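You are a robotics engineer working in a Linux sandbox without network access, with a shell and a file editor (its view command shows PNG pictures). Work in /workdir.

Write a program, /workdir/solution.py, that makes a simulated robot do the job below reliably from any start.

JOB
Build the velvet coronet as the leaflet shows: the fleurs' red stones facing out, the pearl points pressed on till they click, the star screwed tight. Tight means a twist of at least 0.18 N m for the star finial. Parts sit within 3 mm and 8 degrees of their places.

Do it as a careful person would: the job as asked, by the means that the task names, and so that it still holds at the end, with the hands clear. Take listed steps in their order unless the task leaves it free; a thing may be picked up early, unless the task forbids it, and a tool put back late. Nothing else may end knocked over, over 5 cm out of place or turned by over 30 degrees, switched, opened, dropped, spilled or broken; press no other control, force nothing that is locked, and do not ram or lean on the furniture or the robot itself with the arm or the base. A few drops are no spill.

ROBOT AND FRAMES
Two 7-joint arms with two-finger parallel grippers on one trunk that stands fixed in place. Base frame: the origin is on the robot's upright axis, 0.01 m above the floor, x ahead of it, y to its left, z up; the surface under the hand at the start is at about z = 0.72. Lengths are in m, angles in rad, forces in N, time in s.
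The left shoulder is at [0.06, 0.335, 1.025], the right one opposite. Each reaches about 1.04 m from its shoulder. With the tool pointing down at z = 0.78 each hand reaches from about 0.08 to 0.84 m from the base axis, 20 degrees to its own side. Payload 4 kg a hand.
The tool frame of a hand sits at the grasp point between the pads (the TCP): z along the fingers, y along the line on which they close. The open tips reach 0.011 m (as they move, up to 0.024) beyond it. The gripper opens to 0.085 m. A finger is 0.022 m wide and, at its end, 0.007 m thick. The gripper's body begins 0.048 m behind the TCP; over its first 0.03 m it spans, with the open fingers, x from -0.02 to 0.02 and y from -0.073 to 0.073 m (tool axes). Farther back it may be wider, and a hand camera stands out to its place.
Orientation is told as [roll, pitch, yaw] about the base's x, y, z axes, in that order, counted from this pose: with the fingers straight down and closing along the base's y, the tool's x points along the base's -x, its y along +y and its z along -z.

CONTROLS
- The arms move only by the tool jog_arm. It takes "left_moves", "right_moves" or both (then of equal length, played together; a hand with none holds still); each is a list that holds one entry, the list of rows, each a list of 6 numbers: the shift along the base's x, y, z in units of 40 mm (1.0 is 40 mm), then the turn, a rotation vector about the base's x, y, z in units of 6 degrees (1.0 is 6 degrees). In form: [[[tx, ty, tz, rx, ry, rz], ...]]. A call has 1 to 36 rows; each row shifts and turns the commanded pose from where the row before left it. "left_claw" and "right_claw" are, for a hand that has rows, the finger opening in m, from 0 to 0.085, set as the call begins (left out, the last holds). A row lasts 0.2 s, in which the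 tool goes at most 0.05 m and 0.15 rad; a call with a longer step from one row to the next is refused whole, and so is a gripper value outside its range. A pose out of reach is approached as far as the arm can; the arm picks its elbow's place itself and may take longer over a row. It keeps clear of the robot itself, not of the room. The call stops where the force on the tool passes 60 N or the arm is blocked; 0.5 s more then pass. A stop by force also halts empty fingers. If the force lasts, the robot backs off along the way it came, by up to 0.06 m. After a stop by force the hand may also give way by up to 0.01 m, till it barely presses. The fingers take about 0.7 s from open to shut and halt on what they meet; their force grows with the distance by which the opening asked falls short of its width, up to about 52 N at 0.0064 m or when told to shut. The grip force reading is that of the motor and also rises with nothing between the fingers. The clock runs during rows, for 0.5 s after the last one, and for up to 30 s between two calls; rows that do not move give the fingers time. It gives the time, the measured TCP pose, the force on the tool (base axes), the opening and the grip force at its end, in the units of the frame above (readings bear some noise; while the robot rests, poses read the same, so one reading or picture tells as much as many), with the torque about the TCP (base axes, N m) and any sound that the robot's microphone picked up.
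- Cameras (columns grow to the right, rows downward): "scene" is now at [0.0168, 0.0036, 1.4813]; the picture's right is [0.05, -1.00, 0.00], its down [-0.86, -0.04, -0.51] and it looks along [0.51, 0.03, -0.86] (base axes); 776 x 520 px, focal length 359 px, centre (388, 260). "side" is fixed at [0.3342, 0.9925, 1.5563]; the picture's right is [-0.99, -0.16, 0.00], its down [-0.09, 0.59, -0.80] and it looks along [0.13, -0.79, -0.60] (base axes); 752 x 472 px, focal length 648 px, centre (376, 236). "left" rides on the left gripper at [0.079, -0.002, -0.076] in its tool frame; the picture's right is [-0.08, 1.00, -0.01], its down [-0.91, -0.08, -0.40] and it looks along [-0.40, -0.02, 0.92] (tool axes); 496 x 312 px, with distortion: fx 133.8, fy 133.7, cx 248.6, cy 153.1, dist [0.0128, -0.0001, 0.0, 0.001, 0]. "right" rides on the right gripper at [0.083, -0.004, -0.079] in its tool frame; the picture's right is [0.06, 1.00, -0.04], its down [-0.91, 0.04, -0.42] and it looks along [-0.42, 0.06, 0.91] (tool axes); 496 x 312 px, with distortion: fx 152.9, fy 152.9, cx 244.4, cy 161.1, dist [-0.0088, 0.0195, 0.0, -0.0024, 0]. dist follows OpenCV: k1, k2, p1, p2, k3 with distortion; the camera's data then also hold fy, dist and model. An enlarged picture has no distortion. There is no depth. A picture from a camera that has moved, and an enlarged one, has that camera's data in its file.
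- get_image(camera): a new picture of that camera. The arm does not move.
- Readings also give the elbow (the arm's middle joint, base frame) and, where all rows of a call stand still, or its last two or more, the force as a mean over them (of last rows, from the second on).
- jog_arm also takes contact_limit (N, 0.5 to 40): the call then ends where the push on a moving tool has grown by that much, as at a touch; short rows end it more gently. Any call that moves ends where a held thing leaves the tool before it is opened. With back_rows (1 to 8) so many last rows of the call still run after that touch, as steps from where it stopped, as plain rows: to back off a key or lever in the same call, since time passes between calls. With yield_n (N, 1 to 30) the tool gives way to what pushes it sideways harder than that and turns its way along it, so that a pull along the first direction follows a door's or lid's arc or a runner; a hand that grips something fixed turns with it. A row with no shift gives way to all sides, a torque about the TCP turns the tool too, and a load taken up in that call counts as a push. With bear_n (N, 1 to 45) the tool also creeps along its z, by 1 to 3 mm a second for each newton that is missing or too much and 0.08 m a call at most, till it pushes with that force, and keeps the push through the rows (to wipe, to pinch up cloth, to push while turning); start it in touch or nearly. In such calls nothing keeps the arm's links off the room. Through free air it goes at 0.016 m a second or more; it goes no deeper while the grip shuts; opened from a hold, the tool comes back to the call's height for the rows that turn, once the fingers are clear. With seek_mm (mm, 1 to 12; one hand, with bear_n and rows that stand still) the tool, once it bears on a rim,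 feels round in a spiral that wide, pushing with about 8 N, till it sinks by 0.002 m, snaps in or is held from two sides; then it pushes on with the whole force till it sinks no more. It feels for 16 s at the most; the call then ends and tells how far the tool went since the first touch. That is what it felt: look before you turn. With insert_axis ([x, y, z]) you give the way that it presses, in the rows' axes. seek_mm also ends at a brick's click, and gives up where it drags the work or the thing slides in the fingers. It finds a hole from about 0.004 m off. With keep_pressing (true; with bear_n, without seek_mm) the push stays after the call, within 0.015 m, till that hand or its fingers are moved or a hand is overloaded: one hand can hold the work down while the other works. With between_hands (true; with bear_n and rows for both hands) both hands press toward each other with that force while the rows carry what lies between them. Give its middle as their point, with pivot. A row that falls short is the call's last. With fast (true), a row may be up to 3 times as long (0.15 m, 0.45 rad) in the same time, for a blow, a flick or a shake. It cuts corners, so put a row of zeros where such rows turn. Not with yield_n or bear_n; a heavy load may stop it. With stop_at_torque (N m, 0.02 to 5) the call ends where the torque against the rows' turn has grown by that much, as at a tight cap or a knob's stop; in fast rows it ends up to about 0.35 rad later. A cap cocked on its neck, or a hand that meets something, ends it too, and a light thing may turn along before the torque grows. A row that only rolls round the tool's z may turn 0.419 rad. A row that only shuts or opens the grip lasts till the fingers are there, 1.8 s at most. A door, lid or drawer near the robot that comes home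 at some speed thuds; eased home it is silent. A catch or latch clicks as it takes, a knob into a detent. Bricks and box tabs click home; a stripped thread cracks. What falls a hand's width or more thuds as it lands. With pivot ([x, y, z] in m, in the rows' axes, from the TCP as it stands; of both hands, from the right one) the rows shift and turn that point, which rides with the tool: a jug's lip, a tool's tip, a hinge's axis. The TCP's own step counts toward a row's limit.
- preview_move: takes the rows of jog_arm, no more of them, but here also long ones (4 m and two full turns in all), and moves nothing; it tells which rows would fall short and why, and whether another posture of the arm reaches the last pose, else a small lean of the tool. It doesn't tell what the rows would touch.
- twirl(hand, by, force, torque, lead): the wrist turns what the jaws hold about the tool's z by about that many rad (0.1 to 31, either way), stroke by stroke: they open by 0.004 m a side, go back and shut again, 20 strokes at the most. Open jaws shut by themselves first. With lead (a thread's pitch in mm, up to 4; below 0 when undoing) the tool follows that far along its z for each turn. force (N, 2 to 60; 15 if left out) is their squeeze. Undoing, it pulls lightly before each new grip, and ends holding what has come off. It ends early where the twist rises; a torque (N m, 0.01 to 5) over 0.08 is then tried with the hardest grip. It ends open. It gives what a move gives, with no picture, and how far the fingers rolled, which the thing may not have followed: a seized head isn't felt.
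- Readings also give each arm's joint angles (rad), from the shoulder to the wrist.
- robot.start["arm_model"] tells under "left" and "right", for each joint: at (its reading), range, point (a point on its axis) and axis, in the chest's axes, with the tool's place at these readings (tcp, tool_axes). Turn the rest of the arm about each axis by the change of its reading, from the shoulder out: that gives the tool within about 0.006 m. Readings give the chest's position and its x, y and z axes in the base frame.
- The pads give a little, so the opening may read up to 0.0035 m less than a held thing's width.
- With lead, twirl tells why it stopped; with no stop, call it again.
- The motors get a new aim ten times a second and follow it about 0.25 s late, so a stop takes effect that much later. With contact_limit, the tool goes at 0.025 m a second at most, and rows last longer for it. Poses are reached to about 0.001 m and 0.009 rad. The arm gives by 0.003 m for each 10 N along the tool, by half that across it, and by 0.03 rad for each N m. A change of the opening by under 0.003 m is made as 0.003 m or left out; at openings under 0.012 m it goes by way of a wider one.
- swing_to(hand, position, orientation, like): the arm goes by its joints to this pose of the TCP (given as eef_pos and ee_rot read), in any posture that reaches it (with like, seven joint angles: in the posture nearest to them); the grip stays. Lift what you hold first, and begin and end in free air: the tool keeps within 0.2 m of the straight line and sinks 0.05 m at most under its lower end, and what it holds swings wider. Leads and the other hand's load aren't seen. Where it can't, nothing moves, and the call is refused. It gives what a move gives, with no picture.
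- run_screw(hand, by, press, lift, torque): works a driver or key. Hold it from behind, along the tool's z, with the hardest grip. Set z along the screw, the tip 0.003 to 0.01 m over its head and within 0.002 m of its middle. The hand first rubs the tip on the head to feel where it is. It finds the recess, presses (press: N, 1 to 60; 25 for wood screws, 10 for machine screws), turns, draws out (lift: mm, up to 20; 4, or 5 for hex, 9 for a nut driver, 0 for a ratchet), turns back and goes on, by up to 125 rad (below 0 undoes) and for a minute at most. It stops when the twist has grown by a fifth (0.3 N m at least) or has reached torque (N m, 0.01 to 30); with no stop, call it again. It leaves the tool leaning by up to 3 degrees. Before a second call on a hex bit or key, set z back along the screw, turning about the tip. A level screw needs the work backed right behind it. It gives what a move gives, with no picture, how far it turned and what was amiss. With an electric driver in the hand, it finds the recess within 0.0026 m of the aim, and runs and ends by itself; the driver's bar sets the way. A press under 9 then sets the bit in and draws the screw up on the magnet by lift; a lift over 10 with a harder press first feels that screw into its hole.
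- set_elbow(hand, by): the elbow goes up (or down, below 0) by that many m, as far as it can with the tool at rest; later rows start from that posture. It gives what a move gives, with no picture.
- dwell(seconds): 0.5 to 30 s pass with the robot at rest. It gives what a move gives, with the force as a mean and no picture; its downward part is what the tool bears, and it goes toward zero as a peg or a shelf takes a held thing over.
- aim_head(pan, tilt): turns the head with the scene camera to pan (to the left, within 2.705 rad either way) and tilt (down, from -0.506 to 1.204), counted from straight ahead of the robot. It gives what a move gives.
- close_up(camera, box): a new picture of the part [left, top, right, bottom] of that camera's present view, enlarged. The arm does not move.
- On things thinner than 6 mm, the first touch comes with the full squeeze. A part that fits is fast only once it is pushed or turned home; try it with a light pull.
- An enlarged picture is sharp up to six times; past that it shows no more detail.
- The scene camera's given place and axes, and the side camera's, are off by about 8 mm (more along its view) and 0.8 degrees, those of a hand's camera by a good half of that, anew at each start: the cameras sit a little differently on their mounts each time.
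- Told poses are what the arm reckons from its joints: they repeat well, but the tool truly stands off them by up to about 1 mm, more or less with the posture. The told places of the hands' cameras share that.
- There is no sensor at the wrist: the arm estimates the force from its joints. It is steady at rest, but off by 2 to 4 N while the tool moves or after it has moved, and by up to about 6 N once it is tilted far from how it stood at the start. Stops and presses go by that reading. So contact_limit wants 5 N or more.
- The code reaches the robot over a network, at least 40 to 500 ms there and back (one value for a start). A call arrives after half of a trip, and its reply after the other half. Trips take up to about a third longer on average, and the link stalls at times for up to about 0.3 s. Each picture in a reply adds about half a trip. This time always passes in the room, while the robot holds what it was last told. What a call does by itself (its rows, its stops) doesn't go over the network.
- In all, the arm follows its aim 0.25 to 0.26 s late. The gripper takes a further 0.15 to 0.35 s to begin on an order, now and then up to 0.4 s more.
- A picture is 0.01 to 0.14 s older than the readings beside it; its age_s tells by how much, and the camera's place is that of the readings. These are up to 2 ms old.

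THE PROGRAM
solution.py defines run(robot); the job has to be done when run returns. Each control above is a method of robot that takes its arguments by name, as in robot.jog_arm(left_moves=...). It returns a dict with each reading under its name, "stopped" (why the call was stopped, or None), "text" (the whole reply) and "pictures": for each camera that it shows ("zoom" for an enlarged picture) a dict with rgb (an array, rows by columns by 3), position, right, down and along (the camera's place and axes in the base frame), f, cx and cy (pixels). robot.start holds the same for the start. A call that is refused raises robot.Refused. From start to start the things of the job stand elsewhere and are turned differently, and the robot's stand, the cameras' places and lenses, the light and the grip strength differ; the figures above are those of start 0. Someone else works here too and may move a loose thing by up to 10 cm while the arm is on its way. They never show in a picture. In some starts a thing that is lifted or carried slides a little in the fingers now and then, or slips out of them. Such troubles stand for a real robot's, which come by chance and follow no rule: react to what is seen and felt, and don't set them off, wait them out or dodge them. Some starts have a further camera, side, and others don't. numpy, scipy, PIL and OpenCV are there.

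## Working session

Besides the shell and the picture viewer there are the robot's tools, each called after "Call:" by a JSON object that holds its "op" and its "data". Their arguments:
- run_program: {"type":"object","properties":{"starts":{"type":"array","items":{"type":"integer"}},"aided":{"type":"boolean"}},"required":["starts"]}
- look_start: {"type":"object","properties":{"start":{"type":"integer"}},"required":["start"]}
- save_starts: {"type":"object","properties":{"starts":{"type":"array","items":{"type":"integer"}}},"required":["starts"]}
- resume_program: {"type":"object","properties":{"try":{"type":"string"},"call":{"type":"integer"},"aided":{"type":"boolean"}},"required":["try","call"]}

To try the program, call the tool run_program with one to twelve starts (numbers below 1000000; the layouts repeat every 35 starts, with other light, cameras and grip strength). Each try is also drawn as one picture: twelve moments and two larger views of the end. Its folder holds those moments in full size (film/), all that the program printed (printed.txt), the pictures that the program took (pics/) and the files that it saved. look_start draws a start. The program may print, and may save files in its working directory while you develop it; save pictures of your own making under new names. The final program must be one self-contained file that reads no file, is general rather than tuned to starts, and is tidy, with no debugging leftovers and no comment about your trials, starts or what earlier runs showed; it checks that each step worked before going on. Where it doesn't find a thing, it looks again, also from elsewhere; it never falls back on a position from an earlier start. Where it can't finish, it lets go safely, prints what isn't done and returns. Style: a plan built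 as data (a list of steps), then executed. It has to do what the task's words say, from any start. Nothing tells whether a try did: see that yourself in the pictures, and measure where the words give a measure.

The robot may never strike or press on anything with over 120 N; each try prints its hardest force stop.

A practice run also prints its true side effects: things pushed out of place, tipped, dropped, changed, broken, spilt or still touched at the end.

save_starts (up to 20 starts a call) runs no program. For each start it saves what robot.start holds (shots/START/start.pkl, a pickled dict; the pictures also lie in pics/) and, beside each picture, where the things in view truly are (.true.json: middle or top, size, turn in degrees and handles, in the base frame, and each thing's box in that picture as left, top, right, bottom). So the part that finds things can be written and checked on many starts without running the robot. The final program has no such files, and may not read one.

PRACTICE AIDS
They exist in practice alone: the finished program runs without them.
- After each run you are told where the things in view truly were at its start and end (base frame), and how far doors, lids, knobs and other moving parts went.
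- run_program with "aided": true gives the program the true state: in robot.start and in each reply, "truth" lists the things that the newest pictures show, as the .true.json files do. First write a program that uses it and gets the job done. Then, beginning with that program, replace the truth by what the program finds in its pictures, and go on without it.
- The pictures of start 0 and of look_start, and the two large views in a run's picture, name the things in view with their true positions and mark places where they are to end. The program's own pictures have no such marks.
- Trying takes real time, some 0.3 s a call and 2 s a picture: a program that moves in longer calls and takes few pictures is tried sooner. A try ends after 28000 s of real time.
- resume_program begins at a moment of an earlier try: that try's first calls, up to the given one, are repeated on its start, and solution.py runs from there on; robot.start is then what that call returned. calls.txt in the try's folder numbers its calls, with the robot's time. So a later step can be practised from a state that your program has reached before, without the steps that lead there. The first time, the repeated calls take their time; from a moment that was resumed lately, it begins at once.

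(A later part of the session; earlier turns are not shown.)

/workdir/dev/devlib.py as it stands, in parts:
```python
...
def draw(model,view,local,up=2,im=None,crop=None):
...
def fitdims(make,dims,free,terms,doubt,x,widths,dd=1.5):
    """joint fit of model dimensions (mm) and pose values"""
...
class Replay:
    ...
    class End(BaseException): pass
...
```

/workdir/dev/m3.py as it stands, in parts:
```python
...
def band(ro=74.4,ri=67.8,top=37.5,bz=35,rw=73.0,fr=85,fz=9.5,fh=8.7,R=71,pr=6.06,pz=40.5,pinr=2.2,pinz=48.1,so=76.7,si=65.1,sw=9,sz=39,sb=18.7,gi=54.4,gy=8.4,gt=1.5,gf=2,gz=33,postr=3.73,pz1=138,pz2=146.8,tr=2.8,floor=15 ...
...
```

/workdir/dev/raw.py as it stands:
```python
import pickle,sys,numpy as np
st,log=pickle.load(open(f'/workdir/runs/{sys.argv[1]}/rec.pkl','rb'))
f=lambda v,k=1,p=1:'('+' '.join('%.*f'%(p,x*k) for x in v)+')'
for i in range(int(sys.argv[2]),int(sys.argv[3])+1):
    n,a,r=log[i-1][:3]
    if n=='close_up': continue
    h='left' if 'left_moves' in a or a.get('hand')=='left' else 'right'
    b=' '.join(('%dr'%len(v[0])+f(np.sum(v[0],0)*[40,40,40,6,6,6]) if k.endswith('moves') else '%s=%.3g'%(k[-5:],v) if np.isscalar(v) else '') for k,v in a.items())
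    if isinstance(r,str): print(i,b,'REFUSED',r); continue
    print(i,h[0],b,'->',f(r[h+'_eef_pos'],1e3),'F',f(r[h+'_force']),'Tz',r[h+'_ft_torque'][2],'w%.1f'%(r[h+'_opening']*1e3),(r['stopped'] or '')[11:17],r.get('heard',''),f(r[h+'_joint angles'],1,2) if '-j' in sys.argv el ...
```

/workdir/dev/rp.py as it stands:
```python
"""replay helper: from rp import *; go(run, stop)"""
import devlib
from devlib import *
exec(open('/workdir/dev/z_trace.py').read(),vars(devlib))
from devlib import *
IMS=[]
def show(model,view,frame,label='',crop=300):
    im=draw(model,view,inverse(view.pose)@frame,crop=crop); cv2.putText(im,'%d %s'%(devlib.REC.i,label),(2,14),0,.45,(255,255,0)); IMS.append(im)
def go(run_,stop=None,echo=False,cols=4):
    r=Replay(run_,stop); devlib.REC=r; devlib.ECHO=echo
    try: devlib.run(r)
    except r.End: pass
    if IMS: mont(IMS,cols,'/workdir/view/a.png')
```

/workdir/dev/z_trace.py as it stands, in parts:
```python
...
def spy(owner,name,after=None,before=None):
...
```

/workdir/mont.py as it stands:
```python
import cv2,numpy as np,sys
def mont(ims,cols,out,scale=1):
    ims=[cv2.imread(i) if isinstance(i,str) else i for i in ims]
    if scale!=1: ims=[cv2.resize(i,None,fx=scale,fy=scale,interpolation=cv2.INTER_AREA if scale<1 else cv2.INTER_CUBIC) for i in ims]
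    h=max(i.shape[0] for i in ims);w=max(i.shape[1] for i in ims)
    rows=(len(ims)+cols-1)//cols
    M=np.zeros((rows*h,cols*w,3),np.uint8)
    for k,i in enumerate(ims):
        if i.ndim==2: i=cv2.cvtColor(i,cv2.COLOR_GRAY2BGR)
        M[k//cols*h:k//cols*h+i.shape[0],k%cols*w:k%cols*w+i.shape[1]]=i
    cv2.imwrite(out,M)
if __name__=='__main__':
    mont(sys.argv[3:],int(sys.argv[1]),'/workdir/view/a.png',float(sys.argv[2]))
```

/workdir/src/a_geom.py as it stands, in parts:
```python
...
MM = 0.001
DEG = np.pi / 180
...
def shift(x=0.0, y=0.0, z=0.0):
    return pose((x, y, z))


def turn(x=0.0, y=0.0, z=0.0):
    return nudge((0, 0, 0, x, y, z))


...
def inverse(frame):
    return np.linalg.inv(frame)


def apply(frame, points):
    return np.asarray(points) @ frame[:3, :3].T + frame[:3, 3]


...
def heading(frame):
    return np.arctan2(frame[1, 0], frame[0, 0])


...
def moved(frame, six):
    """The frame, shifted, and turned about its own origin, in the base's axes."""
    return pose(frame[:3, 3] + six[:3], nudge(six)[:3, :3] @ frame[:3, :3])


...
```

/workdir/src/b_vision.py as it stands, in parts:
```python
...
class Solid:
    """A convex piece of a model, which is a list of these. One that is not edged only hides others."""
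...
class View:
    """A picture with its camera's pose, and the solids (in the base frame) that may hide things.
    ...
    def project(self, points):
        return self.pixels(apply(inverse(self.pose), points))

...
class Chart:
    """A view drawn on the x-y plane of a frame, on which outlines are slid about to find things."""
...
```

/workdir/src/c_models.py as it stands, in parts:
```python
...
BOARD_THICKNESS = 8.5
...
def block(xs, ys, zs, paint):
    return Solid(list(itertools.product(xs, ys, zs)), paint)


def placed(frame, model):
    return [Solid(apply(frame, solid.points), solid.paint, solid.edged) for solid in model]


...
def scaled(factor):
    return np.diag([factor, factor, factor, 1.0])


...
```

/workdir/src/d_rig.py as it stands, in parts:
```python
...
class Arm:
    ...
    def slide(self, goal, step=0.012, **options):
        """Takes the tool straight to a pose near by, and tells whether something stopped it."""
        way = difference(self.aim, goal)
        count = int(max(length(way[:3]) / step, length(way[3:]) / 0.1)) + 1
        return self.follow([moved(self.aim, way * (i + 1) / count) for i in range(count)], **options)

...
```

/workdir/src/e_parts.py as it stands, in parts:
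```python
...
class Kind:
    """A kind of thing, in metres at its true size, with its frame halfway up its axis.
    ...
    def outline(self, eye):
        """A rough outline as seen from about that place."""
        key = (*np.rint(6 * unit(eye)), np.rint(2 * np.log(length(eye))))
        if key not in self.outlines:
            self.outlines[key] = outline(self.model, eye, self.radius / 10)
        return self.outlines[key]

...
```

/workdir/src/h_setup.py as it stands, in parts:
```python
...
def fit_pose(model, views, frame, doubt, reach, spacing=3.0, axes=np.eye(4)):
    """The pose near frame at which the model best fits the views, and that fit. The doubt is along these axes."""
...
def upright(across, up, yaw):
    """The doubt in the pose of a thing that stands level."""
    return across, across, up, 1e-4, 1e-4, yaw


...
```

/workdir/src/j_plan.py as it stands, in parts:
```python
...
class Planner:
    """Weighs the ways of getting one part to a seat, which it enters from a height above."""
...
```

Call:
{"op": "run_program", "data": {"starts": [0,3,4,6,12,39], "aided": true}}

```text
start 0: the program ran to its end; ended at 179 s after 112 calls; force stops 0; side effects: none; picture: runs/021_start0/film.png
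truly, at the start (base frame, m): coronet band middle [0.476, 0.056, 0.803], turned -101.0 degrees; velvet dome middle [0.447, 0.278, 0.765], turned -101.0 degrees; silver arch middle [0.554, 0.257, 0.77], turned -101.0 degrees; gold arch middle [0.614, 0.245, 0.773], turned -101.0 degrees; gold fleur middle [0.348, -0.066, 0.759], turned 82.0 degrees; gold fleur middle [0.415, -0.08, 0.759], turned 79.0 degrees; gold fleur middle [0.481, -0.093, 0.759], turned 79.0 degrees; gold fleur middle [0.548, -0.106, 0.759], turned 79.0 degrees; gold collar middle [0.296, -0.234, 0.73], turned 133.0 degrees; blue orb middle [0.425, -0.205, 0.742], turned -101.0 degrees; pearl point middle [0.347, -0.111, 0.735], turned 94.0 degrees; pearl point middle [0.403, -0.137, 0.745], turned -101.0 degrees; pearl point middle [0.421, -0.256, 0.732], turned -102.0 degrees; pearl point middle [0.537, -0.163, 0.745], turned -101.0 degrees; star finial middle [0.47, -0.327, 0.726], turned -119.0 degrees; coronet board middle [0.476, 0.056, 0.732], turned -101.0 degrees
truly, at the end (base frame, m): coronet band middle [0.443, 0.134, 0.803], turned -101.0 degrees; velvet dome middle [0.447, 0.278, 0.765], turned -101.0 degrees; silver arch middle [0.554, 0.257, 0.77], turned -101.0 degrees; gold arch middle [0.614, 0.245, 0.773], turned -101.0 degrees; gold fleur middle [0.348, -0.066, 0.759], turned 82.0 degrees; gold fleur middle [0.415, -0.08, 0.759], turned 79.0 degrees; gold fleur middle [0.481, -0.093, 0.759], turned 79.0 degrees; gold fleur middle [0.548, -0.106, 0.759], turned 79.0 degrees; gold collar middle [0.296, -0.234, 0.73], turned 133.0 degrees; blue orb middle [0.425, -0.205, 0.742], turned -101.0 degrees; pearl point middle [0.347, -0.111, 0.735], turned 94.0 degrees;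 pearl point middle [0.403, -0.137, 0.745], turned -101.0 degrees; pearl point middle [0.421, -0.256, 0.732], turned -102.0 degrees; pearl point middle [0.537, -0.163, 0.745], turned -101.0 degrees; star finial middle [0.47, -0.327, 0.726], turned -119.0 degrees; coronet leaflet middle [0.784, 0.009, 0.853], turned -104.0 degrees
truly, parts that move: teal mailer left front ear turns from 90 (shut) to 0 (open) degrees: -0 at the start, -0 to -0 on the way, -0 at the end
real 140 wait 120 cpu 20 calls 112 pics 42

start 3: the program ran to its end; ended at 232 s after 113 calls; force stops 0; side effects: none; picture: runs/021_start3/film.png
truly, at the start (base frame, m): coronet band middle [0.45, 0.024, 0.815], turned -94.0 degrees; velvet dome middle [0.396, 0.24, 0.778], turned -94.0 degrees; silver arch middle [0.504, 0.232, 0.783], turned -94.0 degrees; gold arch middle [0.565, 0.227, 0.786], turned -94.0 degrees; gold fleur middle [0.348, -0.093, 0.771], turned 86.0 degrees; gold fleur middle [0.405, -0.117, 0.772], turned 86.0 degrees; gold fleur middle [0.473, -0.122, 0.772], turned 86.0 degrees; gold fleur middle [0.54, -0.128, 0.772], turned 86.0 degrees; gold collar middle [0.319, -0.233, 0.746], turned 33.0 degrees; blue orb middle [0.347, -0.318, 0.746], turned -141.0 degrees; pearl point middle [0.313, -0.142, 0.748], turned 25.0 degrees; pearl point middle [0.419, -0.28, 0.748], turned 176.0 degrees; pearl point middle [0.416, -0.322, 0.74], turned -24.0 degrees; pearl point middle [0.47, -0.332, 0.74], turned -137.0 degrees; star finial middle [0.541, -0.333, 0.739], turned 14.0 degrees; coronet board middle [0.45, 0.024, 0.745], turned -94.0 degrees
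truly, at the end (base frame, m): coronet band middle [0.511, 0.034, 0.815], turned -95.0 degrees; velvet dome middle [0.396, 0.24, 0.778], turned -94.0 degrees; silver arch middle [0.504, 0.232, 0.783], turned -94.0 degrees; gold arch middle [0.565, 0.227, 0.786], turned -94.0 degrees; gold fleur middle [0.348, -0.093, 0.771], turned 86.0 degrees; gold fleur middle [0.405, -0.117, 0.772], turned 86.0 degrees; gold fleur middle [0.473, -0.122, 0.772], turned 86.0 degrees; gold fleur middle [0.54, -0.128, 0.772], turned 86.0 degrees; gold collar middle [0.319, -0.233, 0.746], turned 33.0 degrees; blue orb middle [0.347, -0.318, 0.746], turned -141.0 degrees; pearl point middle [0.313, -0.142, 0.748], turned 25.0 degrees; pearl point middle [0.419, -0.28, 0.748], turned 176.0 degrees; pearl point middle [0.416, -0.322, 0.74], turned -24.0 degrees; pearl point middle [0.47, -0.332, 0.74], turned -137.0 degrees; star finial middle [0.541, -0.333, 0.739], turned 14.0 degrees; coronet leaflet middle [0.718, -0.031, 0.866], turned -91.0 degrees
real 174 wait 154 cpu 20 calls 113 pics 42

start 4: the program ran to its end; ended at 88 s after 59 calls; force stops 0; side effects: none; picture: runs/021_start4/film.png
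truly, at the start (base frame, m): coronet band middle [0.577, 0.05, 0.808], turned -76.0 degrees; velvet dome middle [0.452, 0.247, 0.769], turned -76.0 degrees; silver arch middle [0.562, 0.274, 0.774], turned -76.0 degrees; gold arch middle [0.624, 0.289, 0.777], turned -76.0 degrees; gold fleur middle [0.522, -0.135, 0.762], turned 112.0 degrees; gold fleur middle [0.579, -0.104, 0.763], turned 104.0 degrees; gold fleur middle [0.648, -0.087, 0.763], turned 104.0 degrees; gold fleur middle [0.716, -0.07, 0.763], turned 104.0 degrees; gold collar middle [0.563, -0.239, 0.736], turned -76.0 degrees; blue orb middle [0.602, -0.267, 0.745], turned -110.0 degrees; pearl point middle [0.53, -0.187, 0.748], turned -25.0 degrees; pearl point middle [0.538, -0.276, 0.738], turned 159.0 degrees; pearl point middle [0.507, -0.222, 0.738], turned -179.0 degrees; pearl point middle [0.745, -0.23, 0.738], turned -119.0 degrees; star finial middle [0.755, -0.275, 0.728], turned -62.0 degrees; coronet board middle [0.577, 0.05, 0.734], turned -76.0 degrees
truly, at the end (base frame, m): coronet band middle [0.577, 0.05, 0.808], turned -76.0 degrees; velvet dome middle [0.452, 0.247, 0.769], turned -76.0 degrees; silver arch middle [0.562, 0.274, 0.774], turned -76.0 degrees; gold arch middle [0.624, 0.289, 0.777], turned -76.0 degrees; gold fleur middle [0.522, -0.135, 0.762], turned 112.0 degrees; gold fleur middle [0.579, -0.104, 0.763], turned 104.0 degrees; gold fleur middle [0.648, -0.087, 0.763], turned 104.0 degrees; gold fleur middle [0.716, -0.07, 0.763], turned 104.0 degrees; gold collar middle [0.563, -0.239, 0.736], turned -76.0 degrees; blue orb middle [0.602, -0.267, 0.745], turned -110.0 degrees; pearl point middle [0.53, -0.187, 0.748], turned -25.0 degrees; pearl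 point middle [0.538, -0.276, 0.738], turned 159.0 degrees; pearl point middle [0.507, -0.222, 0.738], turned -179.0 degrees; pearl point middle [0.745, -0.23, 0.738], turned -119.0 degrees; star finial middle [0.755, -0.275, 0.728], turned -62.0 degrees
the right hand has no free way
real 78 wait 65 cpu 12 calls 59 pics 22

start 6: the program ran to its end; ended at 89 s after 59 calls; force stops 0; side effects: none; picture: runs/021_start6/film.png
truly, at the start (base frame, m): coronet band middle [0.674, 0.041, 0.807], turned -79.0 degrees; velvet dome middle [0.561, 0.245, 0.768], turned -79.0 degrees; silver arch middle [0.672, 0.266, 0.773], turned -79.0 degrees; gold arch middle [0.735, 0.278, 0.776], turned -79.0 degrees; gold fleur middle [0.602, -0.114, 0.761], turned 103.0 degrees; gold fleur middle [0.667, -0.114, 0.762], turned 101.0 degrees; gold fleur middle [0.737, -0.101, 0.762], turned 101.0 degrees; gold fleur middle [0.807, -0.088, 0.762], turned 101.0 degrees; gold collar middle [0.686, -0.295, 0.731], turned 8.0 degrees; blue orb middle [0.726, -0.232, 0.744], turned -79.0 degrees; pearl point middle [0.589, -0.221, 0.737], turned -134.0 degrees; pearl point middle [0.634, -0.253, 0.737], turned -87.0 degrees; pearl point middle [0.609, -0.287, 0.737], turned 134.0 degrees; pearl point middle [0.832, -0.284, 0.728], turned -152.0 degrees; star finial middle [0.889, -0.262, 0.727], turned -10.0 degrees; coronet board middle [0.674, 0.041, 0.733], turned -79.0 degrees
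truly, at the end (base frame, m): coronet band middle [0.674, 0.041, 0.807], turned -79.0 degrees; velvet dome middle [0.561, 0.245, 0.768], turned -79.0 degrees; silver arch middle [0.672, 0.266, 0.773], turned -79.0 degrees; gold arch middle [0.735, 0.278, 0.776], turned -79.0 degrees; gold fleur middle [0.602, -0.114, 0.761], turned 103.0 degrees; gold fleur middle [0.667, -0.114, 0.762], turned 101.0 degrees; gold fleur middle [0.737, -0.101, 0.762], turned 101.0 degrees; gold fleur middle [0.807, -0.088, 0.762], turned 101.0 degrees; gold collar middle [0.686, -0.295, 0.731], turned 8.0 degrees; blue orb middle [0.726, -0.232, 0.744], turned -79.0 degrees; pearl point middle [0.589, -0.221, 0.737], turned -134.0 degrees; pearl point middle [0.634, -0.253, 0.737], turned -87.0 degrees; pearl point middle [0.609, -0.287, 0.737], turned 134.0 degrees; pearl point middle [0.832, -0.284, 0.728], turned -152.0 degrees; star finial middle [0.889, -0.262, 0.727], turned -10.0 degrees
the right hand has no free way
real 76 wait 63 cpu 13 calls 59 pics 22

start 12: the program ran to its end; ended at 89 s after 56 calls; force stops 0; side effects: none; picture: runs/021_start12/film.png
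truly, at the start (base frame, m): coronet band middle [0.64, 0.056, 0.82], turned -127.0 degrees; velvet dome middle [0.709, 0.266, 0.783], turned -127.0 degrees; silver arch middle [0.795, 0.202, 0.787], turned -127.0 degrees; gold arch middle [0.844, 0.166, 0.79], turned -127.0 degrees; gold fleur middle [0.468, -0.011, 0.776], turned 48.0 degrees; gold fleur middle [0.528, -0.039, 0.777], turned 53.0 degrees; gold fleur middle [0.582, -0.079, 0.777], turned 53.0 degrees; gold fleur middle [0.635, -0.119, 0.777], turned 53.0 degrees; gold collar middle [0.374, -0.108, 0.751], turned 99.0 degrees; blue orb middle [0.499, -0.258, 0.751], turned 76.0 degrees; pearl point middle [0.479, -0.193, 0.753], turned -160.0 degrees; pearl point middle [0.385, -0.177, 0.745], turned -73.0 degrees; pearl point middle [0.365, -0.15, 0.745], turned -92.0 degrees; pearl point middle [0.42, -0.231, 0.745], turned 42.0 degrees; star finial middle [0.515, -0.299, 0.744], turned -127.0 degrees; coronet board middle [0.64, 0.056, 0.75], turned -127.0 degrees
truly, at the end (base frame, m): coronet band middle [0.64, 0.056, 0.82], turned -127.0 degrees; velvet dome middle [0.709, 0.266, 0.783], turned -127.0 degrees; silver arch middle [0.795, 0.202, 0.787], turned -127.0 degrees; gold arch middle [0.844, 0.166, 0.79], turned -127.0 degrees; gold fleur middle [0.468, -0.011, 0.776], turned 48.0 degrees; gold fleur middle [0.528, -0.039, 0.777], turned 53.0 degrees; gold fleur middle [0.582, -0.079, 0.777], turned 53.0 degrees; gold fleur middle [0.635, -0.119, 0.777], turned 53.0 degrees; gold collar middle [0.374, -0.108, 0.751], turned 99.0 degrees; blue orb middle [0.499, -0.258, 0.751], turned 76.0 degrees; pearl point middle [0.479, -0.193, 0.753], turned -160.0 degrees; pearl point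 middle [0.385, -0.177, 0.745], turned -73.0 degrees; pearl point middle [0.365, -0.15, 0.745], turned -92.0 degrees; pearl point middle [0.42, -0.231, 0.745], turned 42.0 degrees; star finial middle [0.515, -0.299, 0.744], turned -127.0 degrees
the right hand has no free way
real 77 wait 65 cpu 12 calls 56 pics 20

start 39: the program ran to its end; ended at 91 s after 59 calls; force stops 0; side effects: none; picture: runs/021_start39/film.png
truly, at the start (base frame, m): coronet band middle [0.577, 0.05, 0.808], turned -76.0 degrees; velvet dome middle [0.452, 0.247, 0.769], turned -76.0 degrees; silver arch middle [0.562, 0.274, 0.774], turned -76.0 degrees; gold arch middle [0.624, 0.289, 0.777], turned -76.0 degrees; gold fleur middle [0.522, -0.135, 0.762], turned 112.0 degrees; gold fleur middle [0.579, -0.104, 0.763], turned 104.0 degrees; gold fleur middle [0.648, -0.087, 0.763], turned 104.0 degrees; gold fleur middle [0.716, -0.07, 0.763], turned 104.0 degrees; gold collar middle [0.563, -0.239, 0.736], turned -76.0 degrees; blue orb middle [0.602, -0.267, 0.745], turned -110.0 degrees; pearl point middle [0.53, -0.187, 0.748], turned -25.0 degrees; pearl point middle [0.538, -0.276, 0.738], turned 159.0 degrees; pearl point middle [0.507, -0.222, 0.738], turned -180.0 degrees; pearl point middle [0.745, -0.23, 0.738], turned -120.0 degrees; star finial middle [0.765, -0.267, 0.728], turned -62.0 degrees; coronet board middle [0.577, 0.05, 0.734], turned -76.0 degrees
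truly, at the end (base frame, m): coronet band middle [0.577, 0.05, 0.808], turned -76.0 degrees; velvet dome middle [0.452, 0.247, 0.769], turned -76.0 degrees; silver arch middle [0.562, 0.274, 0.774], turned -76.0 degrees; gold arch middle [0.624, 0.289, 0.777], turned -76.0 degrees; gold fleur middle [0.522, -0.135, 0.762], turned 112.0 degrees; gold fleur middle [0.579, -0.104, 0.763], turned 104.0 degrees; gold fleur middle [0.648, -0.087, 0.763], turned 104.0 degrees; gold fleur middle [0.716, -0.07, 0.763], turned 104.0 degrees; gold collar middle [0.563, -0.239, 0.736], turned -76.0 degrees; blue orb middle [0.602, -0.267, 0.745], turned -110.0 degrees; pearl point middle [0.53, -0.187, 0.748], turned -25.0 degrees; pearl point middle [0.538, -0.276, 0.738], turned 159.0 degrees; pearl point middle [0.507, -0.222, 0.738], turned -180.0 degrees; pearl point middle [0.745, -0.23, 0.738], turned -120.0 degrees; star finial middle [0.765, -0.267, 0.728], turned -62.0 degrees
the right hand has no free way
real 76 wait 63 cpu 13 calls 59 pics 22
```

```bash
cd /workdir/dev && cat > k2.py <<'E'
from devlib import *
def load(s):
    d=pickle.load(open(f'../runs/021_start{s}/rack.pkl','rb')); V=[]
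    for q in d['V']:
        P=q['pose']; V.append(View(dict(rgb=q['rgb'],f=q['f'],cx=q['middle'][0]+.5,cy=q['middle'][1]+.5,right=P[:3,0],down=P[:3,1],along=P[:3,2],position=P[:3,3])))
    return d['B'],d['e'],d['k'],V
def img(v): return (255*(np.clip(v.colours[...,:3],0,255)/255)**.6).astype('u1')[...,::-1].copy()
if __name__=='__main__':
    I=[]
    for s in sys.argv[1:]:
        B,e,k,V=load(s); I+=[img(v) for v in V[1:]]; print([v.size for v in V])
    mont(I,2,'/workdir/view/a.png')
E
OMP_NUM_THREADS=1 python3 k2.py 0
```

```text
[array([2311, 1031]), array([776, 520]), array([496, 312]), array([496, 312]), array([496, 312])]
```

View /workdir/view/a.png

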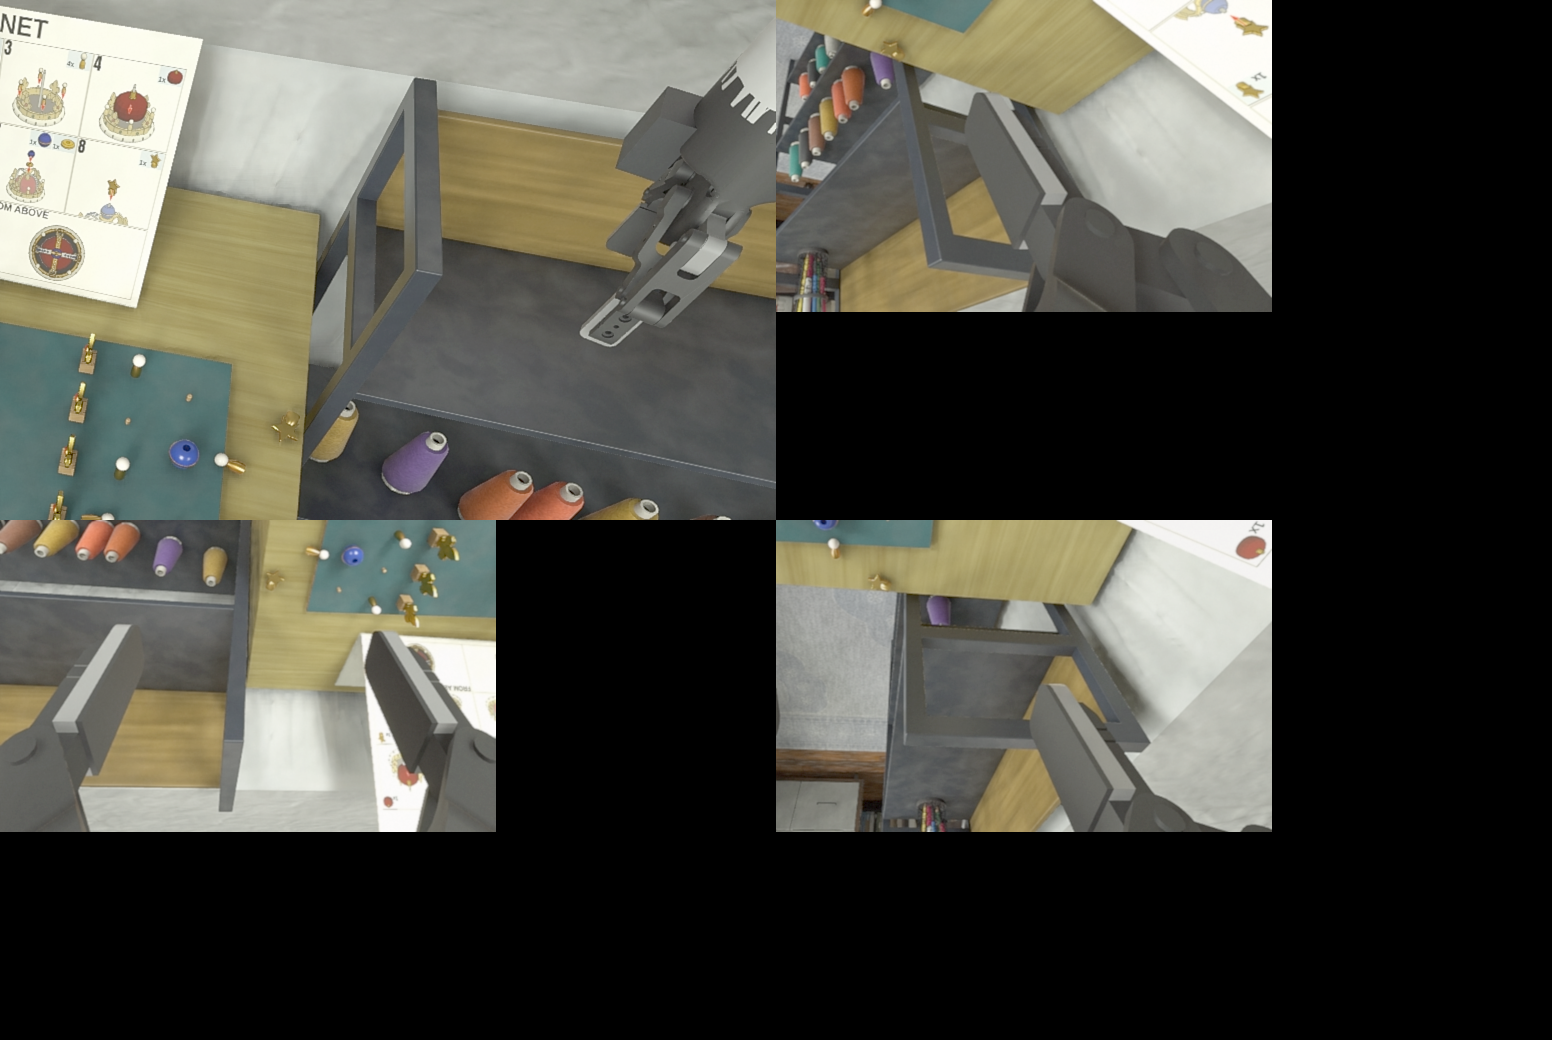

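```bash
cd /workdir/dev && cat > k3.py <<'E'
from k2 import *
B,e,k,V=load(0)
def tri(*o):
    r=least_squares(lambda p:np.concatenate([V[i].project(apply(B,p))-(u,w) for i,u,w in o]),[.4,.1,.2]); print(r.x*1e3,r.fun)
print(e,B[2,3]-.0085*k)
tri((1,416,271),(2,164,262),(3,243,220),(4,131,215)); tri((1,441,275),(3,224,220)); tri((1,415,78),(3,232,291),(4,367,222))
tri((1,319,214),(2,286,115),(3,247,168),(4,317,85))
tri((1,344,347),(4,146,106))
E
OMP_NUM_THREADS=1 python3 k3.py
```

```text
0.39353626138892783 0.7193668117611549
[419.509 110.255 221.492] [ 1.122 -1.032  0.899 -0.88  -0.059  0.28  -1.721 -0.818]
[440.127 108.945 221.581] [ 0.29  -0.121  0.35  -0.222]
[428.994 382.537 224.585] [ 0.024  2.473  0.77  -0.592  1.804  1.88 ]
[410.157 425.285  -8.24 ] [-0.485 -1.928 -1.053  0.188 -0.442 -0.697 -0.742 -0.576]
[412.826 137.901  63.758] [-2.402  2.048  2.059  4.061]
```

```bash
cd /workdir/dev && cat > k4.py <<'E'
from k2 import *
def rack(w=20,L=272,H=231,p=27,t=22,m1=92,m0=70,lean=0,bl=0):
    return [Solid([(x,y+l,z) for x in (0,w) for y in (0,p) for l,z in ((lean,0),(0,H))],'rack'),
            Solid([(x,y+l,z) for x in (0,w) for y in (L-p,L) for l,z in ((bl,0),(0,H))],'rack'),
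            block((0,w),(0,L),(H-t,H),'rack'),block((0,w),(10,L-10),(m0,m1),'rack')]
D=dict(w=20,L=272,H=231,p=27,t=22,m1=92,m0=70,lean=0,bl=0)
if __name__=='__main__':
  I=[]
  for s,(x,y,a) in ((0,(.4195,.110,-2)),):
    B,e,k,V=load(s); F=B@shift(x,y,-.0085*k)@turn(z=a*DEG)
    terms=[(v,lambda six,v=v:inverse(v.pose)@moved(F,six)) for v in V[1:]]
    mk=lambda **d:placed(scaled(MM),rack(**d))
    d,x=fitdims(mk,D,list(D),terms,upright(.005,1e-5,.02),np.zeros(6),[.012,.008,.005,.003,.002],dd=10)
    print(x); I+=[draw(mk(**d),v,p(x),1) for v,p in terms]
  mont(I,2,'/workdir/view/a.png')
E
OMP_NUM_THREADS=1 python3 k4.py
```

```text
w=22.99(0.18), L=282.75(0.48), H=230.06(0.17), p=22.76(0.33), t=23.62(0.34), m1=80.27(0.42), m0=80.22(0.39), lean=-0.12(0.52), bl=0.15(0.72)
[ 0.     0.001 -0.     0.    -0.    -0.005]
```

View /workdir/view/a.png

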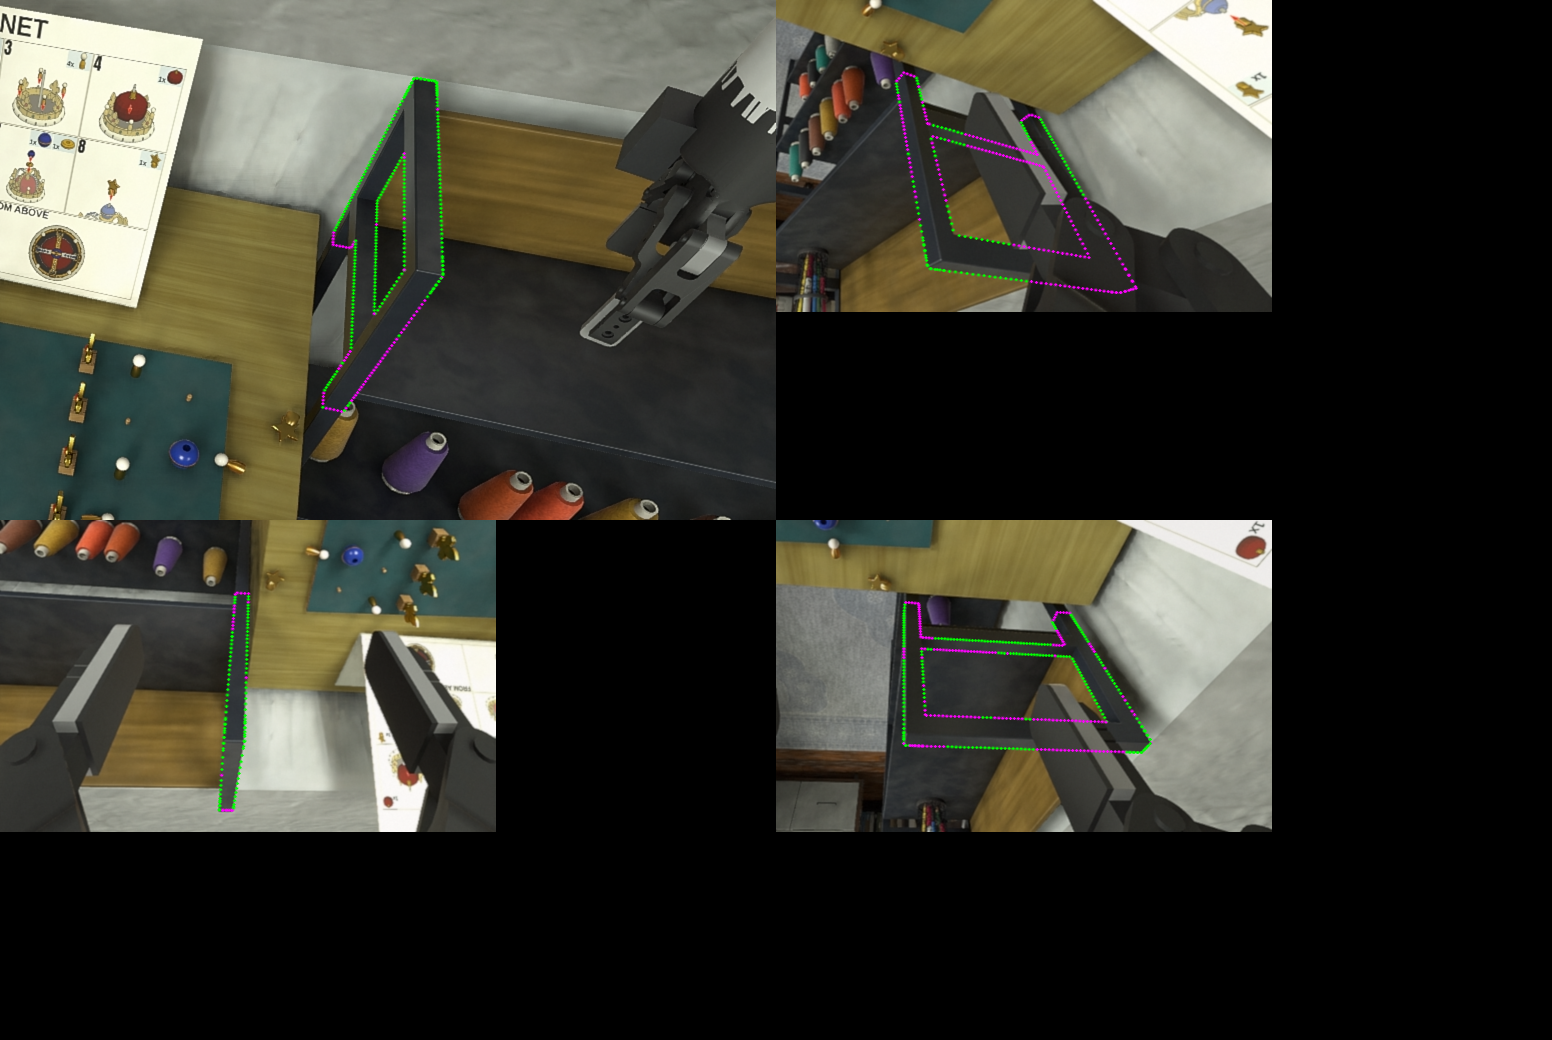

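```bash
cd /workdir/dev && cat > k5.py <<'E'
from k2 import *
def rack(w=22.5,L=282,H=230,m=80):
    return [block((0,w),(0,w),(0,H),'rack'),block((0,w),(L-w,L),(0,H),'rack'),block((0,w),(0,L),(H-w,H),'rack'),block((0,w),(0,L),(m-w,m),'rack')]
D=dict(w=22.5,L=282,H=230,m=80)
def find_rack(view,board,e):
    kind=Kind('rack',rack(),1,centred=False,grain=8)
    chart=Chart(view,board,(0.2,-0.1),(1.1,1.2),3*MM)
    guesses=[shift(e+0.02,0.13,-BOARD_THICKNESS*MM)@turn(z=yaw*DEG) for yaw in range(-8,9)]
    found=[chart.slide(outline(kind.model,apply(inverse(g),chart.eye),5*MM),g,0.08)[0] for g in guesses]
    f,r=fit_pose(kind.model,[view],max(found,key=first)[1],upright(.02,1e-4,.05),.012,spacing=4)
    return f,r.score
I=[]
for s in (0,3,4,6,12,39):
    B,e,k,V=load(s); F,sc=find_rack(V[1],B,e)
    terms=[(v,lambda six,v=v:inverse(v.pose)@moved(F,six)) for v in V[1:]]
    mk=lambda **d:placed(scaled(MM),rack(**d))
    I.append(draw(mk(**D),V[1],inverse(V[1].pose)@F,1,crop=400))
    d,x=fitdims(mk,D,list(D),terms,upright(.01,1e-5,.02),np.zeros(6),[.02,.012,.008,.005,.003,.002],dd=10)
    L=inverse(B)@F; print(s,'%.2f'%sc,'k %.3f'%k,'gap %.1f y %.1f yaw %.1f'%((L[0,3]-e+heading(L)*(L[1,3]+.025))*1e3,L[1,3]*1e3,heading(L)/DEG),x[[0,1,5]]*[1e3,1e3,57])
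mont(I,3,'/workdir/view/a.png')
E
OMP_NUM_THREADS=1 python3 k5.py
```

```text
w=23.13(0.09), L=283.21(0.34), H=229.86(0.14), m=79.46(0.30)
0 0.39 k 0.999 gap 19.6 y 111.0 yaw -2.2 [-1.168  0.453 -0.042]
w=22.92(0.09), L=283.88(0.36), H=229.94(0.18), m=78.90(0.31)
3 0.42 k 0.995 gap 19.6 y 126.2 yaw -0.3 [ 0.111  0.348 -0.126]
w=22.99(0.11), L=284.68(0.60), H=230.08(0.23), m=79.72(0.35)
4 0.34 k 1.039 gap 19.6 y 118.6 yaw 0.1 [-1.049  0.73  -0.274]
w=22.88(0.10), L=282.76(0.57), H=230.25(0.22), m=80.01(0.33)
6 0.41 k 1.041 gap 18.9 y 118.6 yaw -0.0 [-0.497  0.215 -0.078]
w=23.29(0.13), L=283.17(0.61), H=230.75(0.28), m=79.87(0.64)
12 0.32 k 0.988 gap 18.7 y 123.7 yaw 0.4 [-1.712  2.09  -0.093]
w=22.74(0.08), L=283.60(0.58), H=230.00(0.20), m=79.60(0.31)
39 0.40 k 1.038 gap 19.6 y 118.3 yaw 0.1 [-0.465  0.281 -0.192]
```

View /workdir/view/a.png

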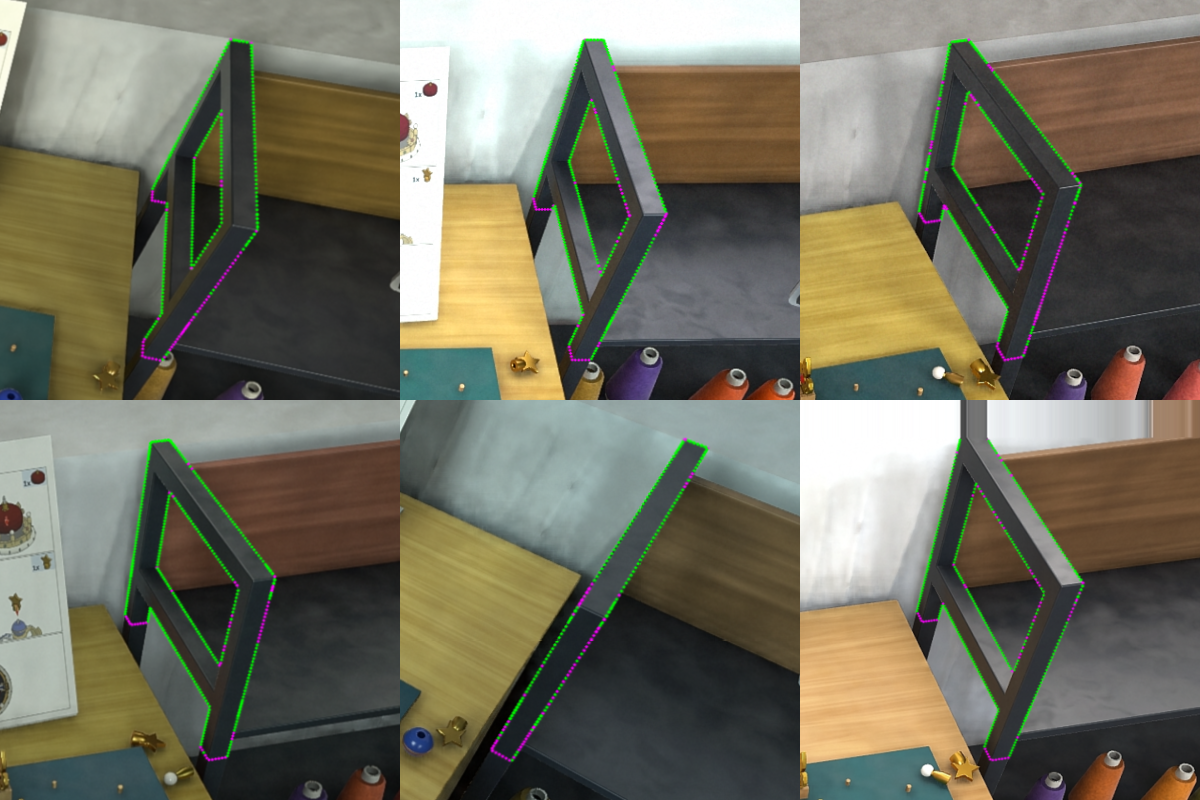

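```bash
cd /workdir && for s in 4 6; do sed -n '/STEP the star/,$p' runs/020_start$s/trace.txt | head -14 | cut -c1-150; done; cat > dev/r4.py <<'E'
from rp import *
_p=Planner.picking
def picking(P,frame,grips=None):
    r=_p(P,frame,grips)
    if P.kind.name=='star':
        b=P.bench; print(devlib.REC.i,bool(r))
        pickle.dump(dict(band=b.band.pose,board=b.board.pose,size=b.size,leaflet=b.leaflet.pose,e=b.table_edge,parts=[(p.pose if p.known else None,p.carrier is b.band) for p in b.parts]),open(f'../cache/s{sys.argv[1]}_{devlib.REC.i}.pkl','wb'))
        if not r: raise Replay.End()
    return r
Planner.picking=picking
spy(Sight,'inspect',lambda r,_,S,p,views:p.kind.name=='star' and p.known and [show(p.kind.model,v,p.pose) for v in views])
spy(Sight,'confirm',lambda r,_,S,p,views:p.kind.name=='star' and p.known and [show(p.kind.model,v,p.pose) for v in views[-1:]])
go(sys.argv[1]); os.rename('../view/a.png',f'../view/{sys.argv[1]}.png')
E
cd dev; export OMP_NUM_THREADS=1; (timeout 560 python3 r4.py 020_start4 > /tmp/a3.txt 2>&1 &) ; timeout 560 python3 r4.py 020_start6 2>&1 | tail; sleep 20; cat /tmp/a3.txt
```

```text
[466] STEP the star clock 728.60
[474]  inspect star (358.3 94.3 -2.0) 0.45 e(-0.1 0.1 0.3) t100/100
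[478]  confirm (-0.4 -0.1 -0.3 0.2 -0.2 0.2) 0.51 low 0.12 e(-0.5 0.0 -0.1) t100/100
[478]  close_in right shift tilt21 w32 open46 cost 14.0
[482] TROUBLE the fingers have not got hold of the part
[482] STEP the star clock 759.30
[488]  inspect star (357.8 92.1 -2.3) 0.44 e(0.6 0.1 -0.0) t99/100
[492]  confirm (-0.3 -0.0 -0.2 0.3 -0.5 0.0) 0.52 low -0.03 e(0.3 0.1 -0.2) t100/100
[492]  close_in right shift tilt21 w32 open36 cost 13.7
[496] TROUBLE the fingers have not got hold of the part
[496] STEP the star clock 788.20
[502]  inspect star (354.1 95.0 -2.4) 0.43 e(-0.5 0.3 -0.1) t100/100
[502] TROUBLE there is no room to grip the star
[502] STEP the star clock 796.00
[587] STEP the star clock 893.90
[595]  inspect star (335.7 155.0 -3.0) 0.42 e(-0.8 0.6 -0.4) t100/100
[595] TROUBLE there is no room to grip the star
[595] STEP the star clock 903.80
[601]  inspect star (335.2 154.7 -0.8) 0.43 e(-1.1 0.9 1.8) t102/100
[601] TROUBLE there is no room to grip the star
[601] STEP the star clock 910.00
[607]  inspect star (336.1 154.8 -2.2) 0.48 e(-0.9 0.1 0.4) t99/100
[607] TROUBLE there is no room to grip the star
[607] STEP the star clock 916.60
[613]  inspect star (336.1 154.8 -2.2) 0.48 e(-1.0 0.1 0.4) t99/100
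[613] TROUBLE there is no room to grip the star
[613] STEP the star clock 923.10
[619]  inspect star (336.0 154.7 -2.3) 0.48 e(-1.1 0.1 0.3) t99/100
587 True
595 False
466 False
```

```bash
cd /workdir && python3 dev/raw.py 020_start4 475 496; python3 - <<'E'
import pickle,cv2,sys
sys.path.append('.')
from mont import mont
I=[]
for s,a,b in ((4,467,502),(6,588,595)):
    st,log=pickle.load(open(f'runs/020_start{s}/rec.pkl','rb'))
    for i in range(a,b+1):
        n,_,r=log[i-1]
        if n=='close_up' and i not in range(483,489): im=cv2.imdecode(r['pictures']['zoom']['rgb'],1)[...,::-1].copy(); cv2.putText(im,str(i),(2,14),0,.5,(255,255,0)); I.append(im)
mont(I,3,'view/a.png')
E
```

```text
Traceback (most recent call last):
  File "/workdir/dev/raw.py", line 10, in <module>
    print(i,h[0],b,'->',f(r[h+'_eef_pos'],1e3),'F',f(r[h+'_force']),'Tz',r[h+'_ft_torque'][2],'w%.1f'%(r[h+'_opening']*1e3),(r['stopped'] or '')[11:17],r.get('heard',''),f(r[h+'_joint angles'],1,2) if '-j' in sys.argv else '')
                          ~^^^^^^^^^^^^^^
KeyError: 'right_eef_pos'
```

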